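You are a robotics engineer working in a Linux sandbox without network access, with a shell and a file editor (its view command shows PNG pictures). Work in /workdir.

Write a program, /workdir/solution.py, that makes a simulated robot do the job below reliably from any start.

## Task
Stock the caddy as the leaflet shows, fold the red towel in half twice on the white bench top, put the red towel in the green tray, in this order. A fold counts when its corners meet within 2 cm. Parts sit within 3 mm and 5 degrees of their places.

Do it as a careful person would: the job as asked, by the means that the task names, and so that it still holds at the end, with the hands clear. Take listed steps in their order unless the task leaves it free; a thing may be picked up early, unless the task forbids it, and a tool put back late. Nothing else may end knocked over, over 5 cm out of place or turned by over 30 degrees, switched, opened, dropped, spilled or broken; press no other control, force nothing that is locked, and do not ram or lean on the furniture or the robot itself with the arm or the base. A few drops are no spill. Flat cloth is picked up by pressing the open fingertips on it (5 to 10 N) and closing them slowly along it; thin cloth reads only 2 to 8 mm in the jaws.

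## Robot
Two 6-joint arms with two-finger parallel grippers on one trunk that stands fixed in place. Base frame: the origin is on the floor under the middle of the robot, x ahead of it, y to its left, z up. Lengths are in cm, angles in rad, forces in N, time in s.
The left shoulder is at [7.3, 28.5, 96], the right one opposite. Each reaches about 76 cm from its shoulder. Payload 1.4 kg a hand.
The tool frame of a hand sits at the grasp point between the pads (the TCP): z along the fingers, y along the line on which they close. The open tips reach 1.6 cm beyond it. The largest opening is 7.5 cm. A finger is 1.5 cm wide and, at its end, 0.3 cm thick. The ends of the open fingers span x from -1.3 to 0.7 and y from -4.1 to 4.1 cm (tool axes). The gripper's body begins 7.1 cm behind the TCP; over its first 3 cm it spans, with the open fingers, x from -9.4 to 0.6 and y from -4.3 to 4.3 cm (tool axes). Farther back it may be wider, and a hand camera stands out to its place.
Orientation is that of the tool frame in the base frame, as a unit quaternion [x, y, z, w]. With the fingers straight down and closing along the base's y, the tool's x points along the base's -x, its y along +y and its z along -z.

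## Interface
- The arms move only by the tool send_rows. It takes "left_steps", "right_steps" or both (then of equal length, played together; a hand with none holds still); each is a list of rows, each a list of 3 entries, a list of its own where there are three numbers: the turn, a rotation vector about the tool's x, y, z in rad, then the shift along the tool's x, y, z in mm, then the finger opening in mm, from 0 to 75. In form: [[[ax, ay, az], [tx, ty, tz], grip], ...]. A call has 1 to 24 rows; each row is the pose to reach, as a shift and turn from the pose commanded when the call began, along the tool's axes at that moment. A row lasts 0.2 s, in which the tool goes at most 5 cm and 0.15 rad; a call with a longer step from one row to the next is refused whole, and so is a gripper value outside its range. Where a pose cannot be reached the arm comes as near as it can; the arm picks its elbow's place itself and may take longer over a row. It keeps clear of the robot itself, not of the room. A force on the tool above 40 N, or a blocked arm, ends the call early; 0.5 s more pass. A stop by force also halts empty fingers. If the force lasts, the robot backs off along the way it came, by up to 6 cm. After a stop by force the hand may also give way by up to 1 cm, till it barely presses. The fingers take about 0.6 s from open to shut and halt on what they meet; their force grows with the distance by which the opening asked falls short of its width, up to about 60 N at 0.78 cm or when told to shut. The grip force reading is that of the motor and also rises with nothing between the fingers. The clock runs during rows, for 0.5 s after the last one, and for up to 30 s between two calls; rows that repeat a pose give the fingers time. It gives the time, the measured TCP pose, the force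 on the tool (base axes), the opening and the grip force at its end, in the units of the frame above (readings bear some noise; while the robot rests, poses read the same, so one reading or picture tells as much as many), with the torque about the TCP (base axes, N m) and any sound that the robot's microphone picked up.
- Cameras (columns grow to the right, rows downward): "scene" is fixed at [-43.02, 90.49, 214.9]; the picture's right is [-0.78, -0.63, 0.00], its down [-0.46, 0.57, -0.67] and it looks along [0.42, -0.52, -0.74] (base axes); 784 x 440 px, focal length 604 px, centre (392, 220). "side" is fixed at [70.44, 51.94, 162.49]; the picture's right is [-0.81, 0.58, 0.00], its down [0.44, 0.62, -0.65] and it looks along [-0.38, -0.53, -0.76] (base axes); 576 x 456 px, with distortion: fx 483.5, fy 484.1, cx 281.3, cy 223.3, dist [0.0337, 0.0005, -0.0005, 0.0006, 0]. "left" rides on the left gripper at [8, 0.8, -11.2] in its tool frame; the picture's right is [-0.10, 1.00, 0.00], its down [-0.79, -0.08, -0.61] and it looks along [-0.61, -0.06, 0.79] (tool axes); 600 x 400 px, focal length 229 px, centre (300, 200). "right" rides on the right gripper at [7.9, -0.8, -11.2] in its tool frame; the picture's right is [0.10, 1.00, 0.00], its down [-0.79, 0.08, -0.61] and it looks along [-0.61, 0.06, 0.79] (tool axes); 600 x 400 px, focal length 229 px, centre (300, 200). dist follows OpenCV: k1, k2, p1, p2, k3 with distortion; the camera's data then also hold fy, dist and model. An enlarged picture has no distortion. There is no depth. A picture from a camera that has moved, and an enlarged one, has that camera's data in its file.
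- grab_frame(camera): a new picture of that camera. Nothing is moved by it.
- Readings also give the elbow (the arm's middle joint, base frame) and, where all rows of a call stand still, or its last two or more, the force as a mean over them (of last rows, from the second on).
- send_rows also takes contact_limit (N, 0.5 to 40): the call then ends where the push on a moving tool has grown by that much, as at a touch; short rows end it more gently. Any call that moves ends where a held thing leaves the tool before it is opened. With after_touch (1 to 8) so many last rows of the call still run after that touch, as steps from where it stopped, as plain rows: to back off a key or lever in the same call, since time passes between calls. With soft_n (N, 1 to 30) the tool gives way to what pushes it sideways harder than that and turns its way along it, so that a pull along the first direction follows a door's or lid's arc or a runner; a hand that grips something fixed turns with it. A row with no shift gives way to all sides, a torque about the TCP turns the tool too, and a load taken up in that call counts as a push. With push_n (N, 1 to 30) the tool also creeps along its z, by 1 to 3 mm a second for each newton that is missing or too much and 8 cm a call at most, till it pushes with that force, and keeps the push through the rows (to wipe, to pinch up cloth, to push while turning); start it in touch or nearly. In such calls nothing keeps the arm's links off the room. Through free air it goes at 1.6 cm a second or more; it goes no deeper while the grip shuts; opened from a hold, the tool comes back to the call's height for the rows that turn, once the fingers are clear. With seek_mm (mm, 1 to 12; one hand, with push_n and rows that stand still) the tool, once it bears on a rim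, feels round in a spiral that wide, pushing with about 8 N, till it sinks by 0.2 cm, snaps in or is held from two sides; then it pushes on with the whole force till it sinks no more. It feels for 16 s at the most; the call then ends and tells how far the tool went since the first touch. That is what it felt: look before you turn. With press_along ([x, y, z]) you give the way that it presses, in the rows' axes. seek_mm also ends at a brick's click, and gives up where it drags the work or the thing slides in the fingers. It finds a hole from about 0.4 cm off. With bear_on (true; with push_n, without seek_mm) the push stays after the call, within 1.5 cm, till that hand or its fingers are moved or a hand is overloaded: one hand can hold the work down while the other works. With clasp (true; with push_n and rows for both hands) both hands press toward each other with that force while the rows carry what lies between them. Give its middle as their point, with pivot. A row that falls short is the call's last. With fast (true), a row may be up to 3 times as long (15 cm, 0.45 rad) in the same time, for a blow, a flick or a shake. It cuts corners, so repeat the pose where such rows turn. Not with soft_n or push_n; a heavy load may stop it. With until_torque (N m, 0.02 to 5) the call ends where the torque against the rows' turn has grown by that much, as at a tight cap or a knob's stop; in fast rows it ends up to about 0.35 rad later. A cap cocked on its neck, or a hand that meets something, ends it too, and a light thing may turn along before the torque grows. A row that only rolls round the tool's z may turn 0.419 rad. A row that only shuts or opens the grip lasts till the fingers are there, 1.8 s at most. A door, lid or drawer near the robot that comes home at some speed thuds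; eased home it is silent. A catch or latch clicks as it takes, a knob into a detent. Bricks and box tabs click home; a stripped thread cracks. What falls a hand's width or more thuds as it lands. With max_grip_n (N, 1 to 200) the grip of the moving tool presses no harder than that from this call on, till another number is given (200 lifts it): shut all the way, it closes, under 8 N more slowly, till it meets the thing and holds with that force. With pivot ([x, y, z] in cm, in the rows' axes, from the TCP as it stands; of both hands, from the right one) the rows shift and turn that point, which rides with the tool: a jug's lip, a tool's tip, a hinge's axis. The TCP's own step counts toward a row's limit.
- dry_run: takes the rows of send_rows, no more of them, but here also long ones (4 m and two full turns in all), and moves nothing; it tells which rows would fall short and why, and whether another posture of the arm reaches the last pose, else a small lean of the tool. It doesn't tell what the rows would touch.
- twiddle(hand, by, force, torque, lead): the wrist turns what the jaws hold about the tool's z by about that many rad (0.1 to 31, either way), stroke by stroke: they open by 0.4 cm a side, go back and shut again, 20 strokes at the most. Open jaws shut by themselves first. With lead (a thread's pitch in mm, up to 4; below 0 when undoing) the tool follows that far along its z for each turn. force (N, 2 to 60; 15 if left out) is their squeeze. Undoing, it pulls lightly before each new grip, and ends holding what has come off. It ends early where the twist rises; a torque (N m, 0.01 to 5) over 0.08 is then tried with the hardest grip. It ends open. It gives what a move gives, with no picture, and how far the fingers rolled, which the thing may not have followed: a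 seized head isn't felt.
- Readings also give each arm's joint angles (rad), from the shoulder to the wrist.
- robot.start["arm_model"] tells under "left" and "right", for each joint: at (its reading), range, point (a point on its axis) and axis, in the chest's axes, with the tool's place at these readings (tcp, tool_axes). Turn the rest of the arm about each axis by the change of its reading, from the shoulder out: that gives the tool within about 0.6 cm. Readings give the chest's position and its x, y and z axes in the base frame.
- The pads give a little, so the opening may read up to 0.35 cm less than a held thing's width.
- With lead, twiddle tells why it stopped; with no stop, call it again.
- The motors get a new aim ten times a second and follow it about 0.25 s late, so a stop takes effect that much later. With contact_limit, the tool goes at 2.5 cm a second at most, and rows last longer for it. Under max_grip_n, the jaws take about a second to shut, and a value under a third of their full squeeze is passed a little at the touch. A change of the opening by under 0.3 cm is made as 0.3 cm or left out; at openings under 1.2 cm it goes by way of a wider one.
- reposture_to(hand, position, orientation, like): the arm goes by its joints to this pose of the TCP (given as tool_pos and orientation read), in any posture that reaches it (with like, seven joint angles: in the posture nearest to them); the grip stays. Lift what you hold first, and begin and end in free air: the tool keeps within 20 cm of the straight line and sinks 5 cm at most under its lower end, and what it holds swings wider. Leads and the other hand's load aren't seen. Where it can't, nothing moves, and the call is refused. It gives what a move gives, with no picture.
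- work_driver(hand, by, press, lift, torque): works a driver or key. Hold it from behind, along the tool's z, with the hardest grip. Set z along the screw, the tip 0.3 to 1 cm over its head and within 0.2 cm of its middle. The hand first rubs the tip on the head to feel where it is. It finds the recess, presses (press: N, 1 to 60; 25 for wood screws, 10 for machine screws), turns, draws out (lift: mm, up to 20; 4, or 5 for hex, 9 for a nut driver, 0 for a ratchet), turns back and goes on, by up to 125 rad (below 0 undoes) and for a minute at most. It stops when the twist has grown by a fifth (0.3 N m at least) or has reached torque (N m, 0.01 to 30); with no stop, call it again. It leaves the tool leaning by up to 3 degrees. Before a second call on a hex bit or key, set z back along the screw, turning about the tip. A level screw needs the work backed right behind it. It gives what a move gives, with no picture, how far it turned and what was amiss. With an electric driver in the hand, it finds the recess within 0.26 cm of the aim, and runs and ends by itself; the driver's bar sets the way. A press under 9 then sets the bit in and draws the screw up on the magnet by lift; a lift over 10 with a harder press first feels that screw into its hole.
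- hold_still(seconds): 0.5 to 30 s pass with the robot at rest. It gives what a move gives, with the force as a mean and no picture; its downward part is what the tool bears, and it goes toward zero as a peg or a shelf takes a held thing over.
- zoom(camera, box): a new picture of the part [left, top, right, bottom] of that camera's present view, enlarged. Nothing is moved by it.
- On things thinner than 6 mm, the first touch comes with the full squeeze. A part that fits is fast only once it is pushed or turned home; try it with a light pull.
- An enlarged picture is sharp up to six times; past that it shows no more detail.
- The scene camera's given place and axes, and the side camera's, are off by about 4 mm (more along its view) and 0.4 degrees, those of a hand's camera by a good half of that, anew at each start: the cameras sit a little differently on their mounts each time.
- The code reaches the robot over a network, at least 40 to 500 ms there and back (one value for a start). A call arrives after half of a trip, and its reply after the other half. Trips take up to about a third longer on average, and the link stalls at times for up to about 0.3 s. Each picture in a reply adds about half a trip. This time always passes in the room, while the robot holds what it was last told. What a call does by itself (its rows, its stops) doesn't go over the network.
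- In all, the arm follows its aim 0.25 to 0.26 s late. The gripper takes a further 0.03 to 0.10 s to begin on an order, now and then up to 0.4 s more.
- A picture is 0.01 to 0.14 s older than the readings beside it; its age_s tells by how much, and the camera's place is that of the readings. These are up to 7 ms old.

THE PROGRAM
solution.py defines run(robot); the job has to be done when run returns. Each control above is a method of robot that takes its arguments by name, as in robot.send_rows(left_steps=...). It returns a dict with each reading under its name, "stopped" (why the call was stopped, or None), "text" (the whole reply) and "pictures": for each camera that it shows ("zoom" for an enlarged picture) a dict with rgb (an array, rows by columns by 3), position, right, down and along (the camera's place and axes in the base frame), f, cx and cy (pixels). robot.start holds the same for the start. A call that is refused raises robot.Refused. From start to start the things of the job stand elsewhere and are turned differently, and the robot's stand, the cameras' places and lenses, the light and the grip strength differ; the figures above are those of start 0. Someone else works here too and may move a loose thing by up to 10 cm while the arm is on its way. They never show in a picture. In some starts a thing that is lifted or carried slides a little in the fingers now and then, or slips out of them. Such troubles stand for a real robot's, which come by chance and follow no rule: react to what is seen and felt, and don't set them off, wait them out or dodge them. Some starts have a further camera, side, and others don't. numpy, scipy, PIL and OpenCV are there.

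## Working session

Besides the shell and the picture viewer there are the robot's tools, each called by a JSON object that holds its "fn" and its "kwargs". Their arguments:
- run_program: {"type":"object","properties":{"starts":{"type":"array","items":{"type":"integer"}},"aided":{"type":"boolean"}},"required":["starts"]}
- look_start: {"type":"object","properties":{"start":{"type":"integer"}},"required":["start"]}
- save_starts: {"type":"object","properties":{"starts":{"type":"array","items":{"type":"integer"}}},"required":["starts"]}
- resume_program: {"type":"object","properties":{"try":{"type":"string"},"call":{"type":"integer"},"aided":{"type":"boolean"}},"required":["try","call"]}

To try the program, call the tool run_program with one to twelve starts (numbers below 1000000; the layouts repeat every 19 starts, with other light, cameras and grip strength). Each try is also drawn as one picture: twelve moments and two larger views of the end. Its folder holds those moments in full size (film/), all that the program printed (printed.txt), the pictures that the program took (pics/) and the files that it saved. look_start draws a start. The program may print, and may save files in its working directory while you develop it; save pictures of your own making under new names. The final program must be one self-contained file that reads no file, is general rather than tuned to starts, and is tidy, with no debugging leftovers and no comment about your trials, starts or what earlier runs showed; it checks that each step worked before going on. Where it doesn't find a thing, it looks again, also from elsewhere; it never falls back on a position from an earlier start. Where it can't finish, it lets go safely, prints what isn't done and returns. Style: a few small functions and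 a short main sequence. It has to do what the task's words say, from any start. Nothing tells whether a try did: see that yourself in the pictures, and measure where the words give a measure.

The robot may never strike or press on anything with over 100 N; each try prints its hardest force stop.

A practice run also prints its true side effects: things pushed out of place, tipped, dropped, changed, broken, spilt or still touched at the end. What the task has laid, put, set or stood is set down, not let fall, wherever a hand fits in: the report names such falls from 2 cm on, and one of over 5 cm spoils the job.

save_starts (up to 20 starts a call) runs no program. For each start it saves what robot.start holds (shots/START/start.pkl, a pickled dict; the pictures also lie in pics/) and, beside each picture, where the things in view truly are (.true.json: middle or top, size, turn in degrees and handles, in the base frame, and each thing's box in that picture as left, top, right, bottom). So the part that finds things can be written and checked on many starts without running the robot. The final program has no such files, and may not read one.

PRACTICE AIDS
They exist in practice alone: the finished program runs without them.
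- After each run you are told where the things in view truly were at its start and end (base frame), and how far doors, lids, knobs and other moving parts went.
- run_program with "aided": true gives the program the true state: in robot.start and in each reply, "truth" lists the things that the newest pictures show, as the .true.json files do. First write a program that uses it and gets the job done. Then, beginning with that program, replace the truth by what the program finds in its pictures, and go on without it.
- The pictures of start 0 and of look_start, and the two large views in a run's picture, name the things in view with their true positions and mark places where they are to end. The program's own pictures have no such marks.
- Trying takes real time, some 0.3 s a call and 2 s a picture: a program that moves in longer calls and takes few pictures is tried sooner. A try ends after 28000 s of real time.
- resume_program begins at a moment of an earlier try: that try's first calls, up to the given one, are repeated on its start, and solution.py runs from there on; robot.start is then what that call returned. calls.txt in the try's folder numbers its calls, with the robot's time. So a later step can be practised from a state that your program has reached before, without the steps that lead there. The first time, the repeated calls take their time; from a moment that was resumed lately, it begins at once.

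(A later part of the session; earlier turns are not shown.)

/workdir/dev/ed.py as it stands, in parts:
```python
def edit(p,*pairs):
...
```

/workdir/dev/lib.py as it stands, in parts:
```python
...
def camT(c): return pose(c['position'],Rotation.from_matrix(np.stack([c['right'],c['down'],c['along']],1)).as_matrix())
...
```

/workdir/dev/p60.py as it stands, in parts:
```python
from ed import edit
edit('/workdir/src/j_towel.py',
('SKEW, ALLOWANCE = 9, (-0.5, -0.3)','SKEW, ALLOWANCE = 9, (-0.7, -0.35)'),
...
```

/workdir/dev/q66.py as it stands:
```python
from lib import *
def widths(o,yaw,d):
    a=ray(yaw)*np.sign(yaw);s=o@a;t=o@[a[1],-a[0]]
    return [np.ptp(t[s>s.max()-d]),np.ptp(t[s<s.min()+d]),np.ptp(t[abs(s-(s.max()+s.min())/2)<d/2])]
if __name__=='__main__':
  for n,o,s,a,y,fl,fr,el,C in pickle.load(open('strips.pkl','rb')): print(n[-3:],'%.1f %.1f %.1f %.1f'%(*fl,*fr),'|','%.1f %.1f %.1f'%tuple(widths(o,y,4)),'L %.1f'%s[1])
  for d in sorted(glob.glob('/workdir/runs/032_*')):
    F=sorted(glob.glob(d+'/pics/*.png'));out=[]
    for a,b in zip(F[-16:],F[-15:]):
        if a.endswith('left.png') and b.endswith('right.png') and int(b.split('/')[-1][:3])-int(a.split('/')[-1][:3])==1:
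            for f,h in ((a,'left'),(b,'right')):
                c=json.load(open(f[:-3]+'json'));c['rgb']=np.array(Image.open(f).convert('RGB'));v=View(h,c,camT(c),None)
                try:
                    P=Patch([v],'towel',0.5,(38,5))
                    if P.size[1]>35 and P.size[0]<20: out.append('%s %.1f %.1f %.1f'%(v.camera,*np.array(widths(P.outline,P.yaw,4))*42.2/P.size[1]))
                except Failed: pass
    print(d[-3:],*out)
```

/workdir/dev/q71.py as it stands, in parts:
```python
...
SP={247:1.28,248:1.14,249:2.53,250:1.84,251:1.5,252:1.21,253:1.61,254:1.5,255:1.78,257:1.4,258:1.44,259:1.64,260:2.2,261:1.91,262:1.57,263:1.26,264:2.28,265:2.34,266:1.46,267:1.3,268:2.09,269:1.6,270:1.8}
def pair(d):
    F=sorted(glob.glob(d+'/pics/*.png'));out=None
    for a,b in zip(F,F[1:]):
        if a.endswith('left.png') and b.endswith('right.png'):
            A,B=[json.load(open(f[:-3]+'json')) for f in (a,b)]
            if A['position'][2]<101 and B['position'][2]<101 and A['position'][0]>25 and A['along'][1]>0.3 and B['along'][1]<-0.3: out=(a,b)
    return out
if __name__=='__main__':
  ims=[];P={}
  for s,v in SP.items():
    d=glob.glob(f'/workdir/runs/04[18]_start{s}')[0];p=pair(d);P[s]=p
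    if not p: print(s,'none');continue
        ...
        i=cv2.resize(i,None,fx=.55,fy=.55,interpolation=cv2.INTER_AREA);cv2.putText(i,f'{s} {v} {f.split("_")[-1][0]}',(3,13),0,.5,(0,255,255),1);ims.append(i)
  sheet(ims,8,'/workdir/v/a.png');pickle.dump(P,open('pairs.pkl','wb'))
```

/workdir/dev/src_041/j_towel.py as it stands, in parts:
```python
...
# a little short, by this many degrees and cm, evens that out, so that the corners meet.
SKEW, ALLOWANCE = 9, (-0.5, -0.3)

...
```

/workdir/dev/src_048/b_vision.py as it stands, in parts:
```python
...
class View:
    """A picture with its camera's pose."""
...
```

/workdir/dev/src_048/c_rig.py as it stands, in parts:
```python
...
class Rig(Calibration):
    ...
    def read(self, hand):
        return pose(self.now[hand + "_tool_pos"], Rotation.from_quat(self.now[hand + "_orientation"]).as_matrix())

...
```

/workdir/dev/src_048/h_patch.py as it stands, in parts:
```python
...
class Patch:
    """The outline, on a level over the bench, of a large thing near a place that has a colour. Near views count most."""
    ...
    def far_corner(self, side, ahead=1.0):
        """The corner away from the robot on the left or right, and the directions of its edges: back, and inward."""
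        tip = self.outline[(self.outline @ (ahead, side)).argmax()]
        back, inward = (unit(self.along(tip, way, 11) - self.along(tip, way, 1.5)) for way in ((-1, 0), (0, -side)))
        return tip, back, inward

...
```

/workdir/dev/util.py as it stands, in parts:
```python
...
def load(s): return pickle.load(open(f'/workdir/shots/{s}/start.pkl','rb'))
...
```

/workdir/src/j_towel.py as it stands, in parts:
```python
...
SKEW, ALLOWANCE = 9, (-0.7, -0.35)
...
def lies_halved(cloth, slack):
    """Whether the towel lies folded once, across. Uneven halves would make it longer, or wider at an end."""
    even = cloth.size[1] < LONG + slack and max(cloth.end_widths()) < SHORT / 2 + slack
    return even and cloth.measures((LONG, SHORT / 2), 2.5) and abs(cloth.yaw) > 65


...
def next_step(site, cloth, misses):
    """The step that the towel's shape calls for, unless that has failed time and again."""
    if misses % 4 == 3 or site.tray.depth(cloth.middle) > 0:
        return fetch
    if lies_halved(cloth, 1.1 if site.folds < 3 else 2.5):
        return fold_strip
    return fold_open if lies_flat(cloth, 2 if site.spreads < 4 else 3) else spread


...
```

View /workdir/v/a.png

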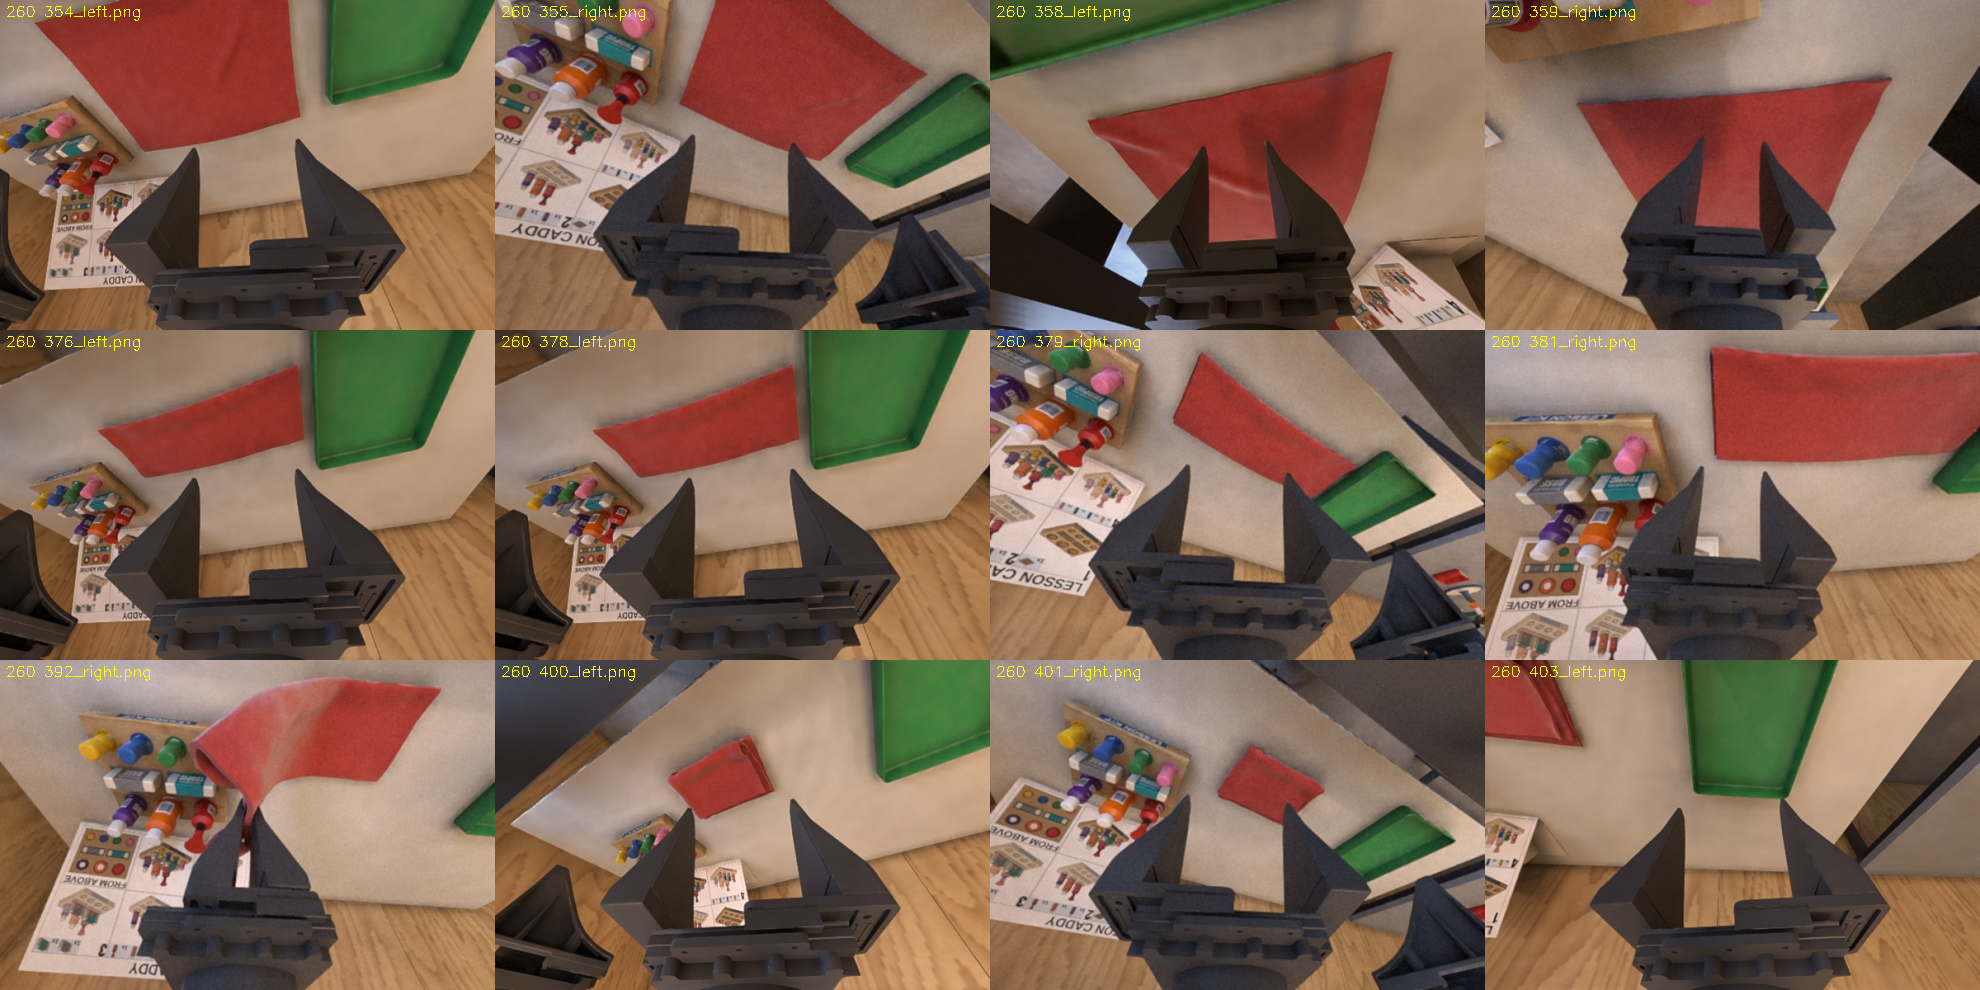

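```bash
cd /workdir/dev; sed -i "s/A\['along'\]\[1\]>0.3 and B\['along'\]\[1\]<-0.3/A['along'][1]<-0.55 and B['along'][1]>0.55/" q71.py; python3 q71.py
```

```text
(no output)
```

View /workdir/v/a.png

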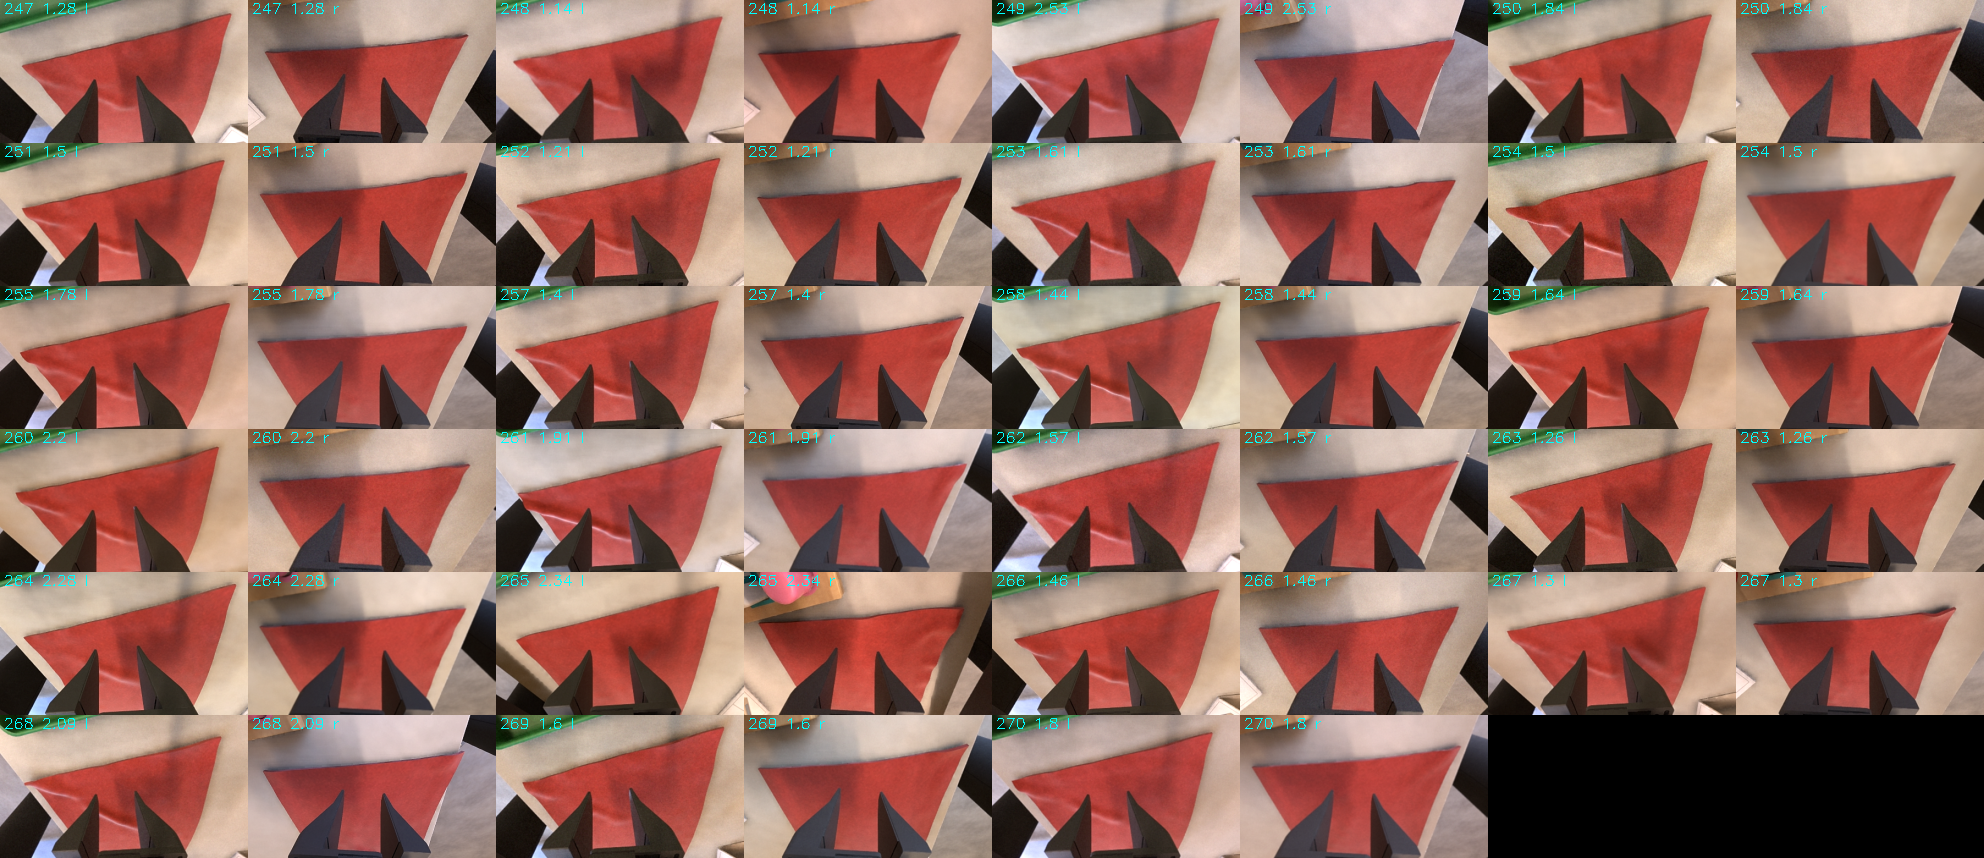

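```bash
cd /workdir/dev; cat > q72.py <<'E'
from lib import *
from q66 import widths
from q71 import SP
from multiprocessing import Pool
def feats(P):
    k=42.2/P.size[1];w=np.array(widths(P.outline,P.yaw,4))*k
    ang=[np.degrees(np.arcsin(P.far_corner(s)[1]@P.far_corner(s)[2])) for s in (1,-1)]
    return '%.1f %.1f %.1f L%.1f a %3.0f %3.0f'%(*w,P.size[1],*ang)
def one(s):
    d=glob.glob(f'/workdir/runs/04[18]_start{s}')[0];F=sorted(glob.glob(d+'/pics/*.png'));i=F.index(pickle.load(open('pairs.pkl','rb'))[s][1]);out={}
    for f in F[i+1:i+5]:
        h=f.split('_')[-1][:-4];c=json.load(open(f[:-3]+'json'))
        if c['position'][2]<104: break
        c['rgb']=np.array(Image.open(f).convert('RGB'));v=View(h,c,camT(c),None)
        try:
            P=Patch([v],'towel',0.5,(38,5))
            if P.size[1]>35 and P.size[0]<20: out[h]=h[0]+' '+feats(P)
        except Failed: pass
    return '%d %.2f '%(s,SP[s])+' | '.join(out[k] for k in sorted(out))
if __name__=='__main__':
    for n,o,s,a,y,fl,fr,el,C in pickle.load(open('strips.pkl','rb')): print(n[-3:],'%.1f %.1f %.1f %.1f'%(*fl,*fr),'|','%.1f %.1f %.1f'%tuple(widths(o,y,4)),'L %.1f'%s[1])
    print('\n'.join(Pool(2).map(one,list(SP))))
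E
timeout 100 python3 q72.py
```

```text
171 0.5 -0.1 0.1 0.3 | 15.0 14.7 14.9 L 42.3
172 -1.3 1.0 0.8 1.1 | 14.7 14.9 15.0 L 42.9
176 0.7 0.3 -0.8 -0.6 | 15.1 14.7 14.9 L 42.3
178 -1.2 1.5 -0.2 1.3 | 14.5 14.2 14.7 L 43.2
180 0.6 0.4 0.5 0.5 | 15.1 14.8 14.6 L 42.4
181 0.6 -0.1 0.6 0.4 | 15.0 14.8 15.1 L 42.0
184 0.4 0.7 0.6 0.6 | 15.3 14.8 15.0 L 42.4
186 -1.8 1.4 0.8 1.5 | 14.9 14.6 14.9 L 43.1
187 0.9 0.3 0.6 0.6 | 15.0 14.8 15.0 L 42.4
188 0.8 0.6 -0.3 0.8 | 15.0 14.3 14.8 L 42.6
189 0.9 0.5 0.9 0.3 | 14.9 14.6 14.7 L 42.3
191 0.8 0.1 0.3 0.4 | 15.0 14.9 15.0 L 42.2
192 0.5 0.2 0.5 0.4 | 15.0 14.9 14.6 L 42.5
193 0.9 0.2 0.5 0.5 | 15.2 14.8 15.0 L 42.1
194 0.7 0.4 0.8 0.8 | 15.1 14.8 14.9 L 42.5
196 1.1 -0.1 0.4 0.5 | 15.1 14.8 14.9 L 42.3
197 0.8 0.2 0.7 0.3 | 15.0 14.9 14.9 L 42.5
198 0.7 0.3 0.6 0.6 | 15.1 14.8 15.0 L 42.2
201 0.6 0.4 0.6 0.7 | 15.3 14.6 15.2 L 42.5
202 1.2 0.2 0.4 0.4 | 15.1 14.8 14.6 L 42.1
204 0.6 -0.1 0.5 0.5 | 15.0 14.9 14.8 L 41.8
205 1.2 0.3 0.6 0.6 | 15.4 14.6 15.0 L 41.9
207 0.6 0.4 0.5 0.7 | 15.2 14.8 14.8 L 42.4
209 0.7 -0.2 0.6 0.5 | 15.0 14.8 15.2 L 42.4
210 0.7 -0.1 0.4 0.4 | 15.1 14.8 14.9 L 42.0
211 0.6 0.3 0.5 0.4 | 15.1 14.8 14.6 L 42.5
214 0.9 0.0 0.5 0.5 | 15.2 14.9 14.9 L 41.9
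216 0.9 0.0 0.5 0.5 | 15.0 15.0 14.9 L 42.5
218 1.0 0.0 0.6 0.4 | 15.1 14.8 14.3 L 42.5
219 1.0 0.1 0.8 0.4 | 15.2 14.6 15.0 L 42.0
222 0.7 0.1 0.2 0.1 | 15.0 14.9 15.1 L 42.0
224 1.1 0.2 0.6 0.5 | 15.1 14.6 14.8 L 42.5
225 0.8 -0.1 0.5 0.4 | 15.1 14.9 14.9 L 42.1
227 0.9 0.2 0.0 0.3 | 14.9 14.8 15.1 L 42.4
247 1.28 l 14.3 14.0 14.1 L43.9 a  -4  -6 | r 14.3 14.5 14.3 L41.7 a  -5  -2
248 1.14 l 15.6 15.6 15.4 L45.8 a  -2   2 | r 15.2 15.0 15.4 L45.5 a  16  -7
249 2.53 l 15.5 14.8 14.9 L42.8 a  -1  -7 | r 15.4 15.1 15.0 L42.5 a   1  -3
250 1.84 l 15.2 14.5 14.7 L43.1 a  -3  -6 | r 14.8 14.3 14.5 L43.7 a  10  -5
251 1.50 l 14.6 14.6 14.4 L43.8 a  -3  -6 | r 14.7 13.9 14.1 L45.0 a   8  -5
252 1.21 l 13.5 14.5 14.6 L43.5 a  -4  -7 | r 13.5 13.7 14.3 L46.4 a  19  -6
253 1.61 l 14.9 14.9 14.7 L42.8 a  -4  -7 | r 14.7 14.7 14.5 L42.8 a   1  -4
254 1.50 l 14.9 14.5 14.5 L42.1 a  -2  -9 | r 14.7 14.4 14.3 L43.8 a  14  -4
255 1.78 l 15.0 14.7 14.9 L43.3 a  -4  -8 | r 15.3 14.3 14.7 L45.6 a  12  -7
257 1.40 l 15.0 15.1 15.1 L44.3 a  -5  -4 | r 14.4 13.9 14.1 L43.7 a  -4  -4
258 1.44 l 14.7 14.1 14.5 L42.8 a  -4 -10 | r 15.1 14.4 14.7 L44.5 a  10  -5
259 1.64 l 14.5 14.7 14.7 L45.7 a  -4  -4 | r 15.1 14.6 14.8 L43.5 a  15  -4
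260 2.20 l 14.6 15.0 15.0 L45.8 a  -3  -2 | r 14.3 13.6 14.2 L46.1 a  20  -5
261 1.91 l 14.8 14.2 14.4 L42.4 a  -4  -9 | r 15.4 14.8 15.1 L44.8 a  12  -4
262 1.57 l 14.6 14.4 14.4 L44.3 a  -3  -3 | r 14.6 14.6 14.5 L41.8 a  -2  -1
263 1.26 l 14.8 14.2 14.3 L41.8 a  -3 -12 | r 14.5 14.7 14.4 L42.5 a  14  -3
264 2.28 l 14.6 14.5 14.7 L43.6 a   1  -5 | r 14.2 14.4 14.6 L44.9 a   5  -2
265 2.34 l 14.7 14.6 14.6 L43.1 a  -1  -4 | r 14.5 14.2 14.2 L43.6 a  -7  -5
266 1.46 l 14.4 14.0 14.1 L43.2 a  -4  -1 | r 14.4 14.4 14.3 L42.2 a  -6  -3
267 1.30 l 15.5 15.4 15.1 L45.1 a  -1   2 | r 14.0 14.9 15.1 L45.3 a -16  -7
268 2.09 
269 1.60 l 15.2 14.6 14.8 L42.4 a  -2  -6 | r 14.9 14.5 14.5 L43.6 a  17  -4
270 1.80 l 14.5 14.4 14.4 L43.8 a  -1  -5 | r 14.7 13.9 14.2 L44.9 a   7  -4
```

```bash
cd /workdir; cat > dev/q73.py <<'E'
import glob,re,ast,numpy as np
np.set_printoptions(precision=2,suppress=True,linewidth=150)
X=[]
for r,A,dk in (('029',None,0),('030',(-.6,-.1),0)):
    for d in glob.glob(f'runs/{r}_*'):
        for l in open(d+'/log.txt'):
            l=re.sub(r'^\[[^]]*\] ','',l)
            if l.startswith('END') and A: X.append((np.array([float(x) for x in re.findall(r'-?\d+\.?\d*',l)][1:13]).reshape(4,3)[:,:2],A))
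for s,C in ast.literal_eval(open('dev/d048.txt').read()).items():
    C=np.array(C)
    if s==264: continue
    if s==265: C=C[[1,0,3,2]]
    X.append((C-C.mean(0),(-.7,-.35)))
rng=np.random.default_rng(0);N=rng.normal(0,.12,(400,4,2))
def fail(ax,ay,high=0,sk=0):
    f=[]
    for C,A in X:
        M=C.copy();M[2:]+=[A[1]-ay,ax-A[0]];M[0]+=high*np.array([-.22,.15]);M[3]+=high*np.array([.15,0]);M[:,0]+=np.array([-1,1,-1,1])*sk/2;Y=M+N
        f.append((np.max([np.linalg.norm(Y[:,i]-Y[:,j],axis=1) for i in range(4) for j in range(i)],0)>2).mean())
    return np.mean(f)
for high,sk in((0,0),(0,.15),(1,0)):
    print('high',high,'sk',sk,'ay -0.1..-0.8')
    for ax in (-.4,-.55,-.7,-.85): print(ax,np.array([fail(ax,ay,high,sk) for ay in np.arange(-.1,-.85,-.1)]))
E
python3 dev/q73.py
```

```text
high 0 sk 0 ay -0.1..-0.8
-0.4 [0.3  0.27 0.24 0.22 0.22 0.24 0.28 0.33]
-0.55 [0.27 0.24 0.22 0.2  0.19 0.21 0.25 0.31]
-0.7 [0.26 0.24 0.21 0.19 0.19 0.21 0.25 0.31]
-0.85 [0.27 0.25 0.22 0.2  0.2  0.22 0.26 0.32]
high 0 sk 0.15 ay -0.1..-0.8
-0.4 [0.3  0.27 0.24 0.22 0.22 0.24 0.28 0.33]
-0.55 [0.27 0.24 0.22 0.2  0.19 0.21 0.25 0.31]
-0.7 [0.26 0.24 0.22 0.19 0.19 0.2  0.25 0.3 ]
-0.85 [0.27 0.25 0.23 0.2  0.2  0.22 0.26 0.31]
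high 1 sk 0 ay -0.1..-0.8
-0.4 [0.19 0.16 0.15 0.17 0.21 0.26 0.32 0.39]
-0.55 [0.18 0.16 0.15 0.15 0.19 0.24 0.31 0.38]
-0.7 [0.19 0.16 0.15 0.15 0.19 0.24 0.31 0.38]
-0.85 [0.21 0.18 0.17 0.18 0.21 0.26 0.32 0.4 ]
```

```bash
cd /workdir/dev; cp src_041/j_towel.py ../src/j_towel.py; cat > p61.py <<'E'
from ed import edit
edit('/workdir/src/j_towel.py',
('SKEW, ALLOWANCE = 9, (-0.5, -0.3)','SKEW, ALLOWANCE = 9, (-0.55, -0.45)'),
('lies_halved(cloth, 1.1 if site.folds < 3 else 2.5)','lies_halved(cloth, 0.95 if site.folds < 3 else 2.5)'))
E
PYTHONPATH=. python3 p61.py; ./build.sh; diff solution_041.py ../solution.py; cp ../solution.py solution_049.py; cp -r ../src src_049
```

```text
1853 solution.py
1553c1553
< SKEW, ALLOWANCE = 9, (-0.5, -0.3)
---
> SKEW, ALLOWANCE = 9, (-0.55, -0.45)
1737c1737
<     if lies_halved(cloth, 1.1 if site.folds < 3 else 2.5):
---
>     if lies_halved(cloth, 0.95 if site.folds < 3 else 2.5):
```

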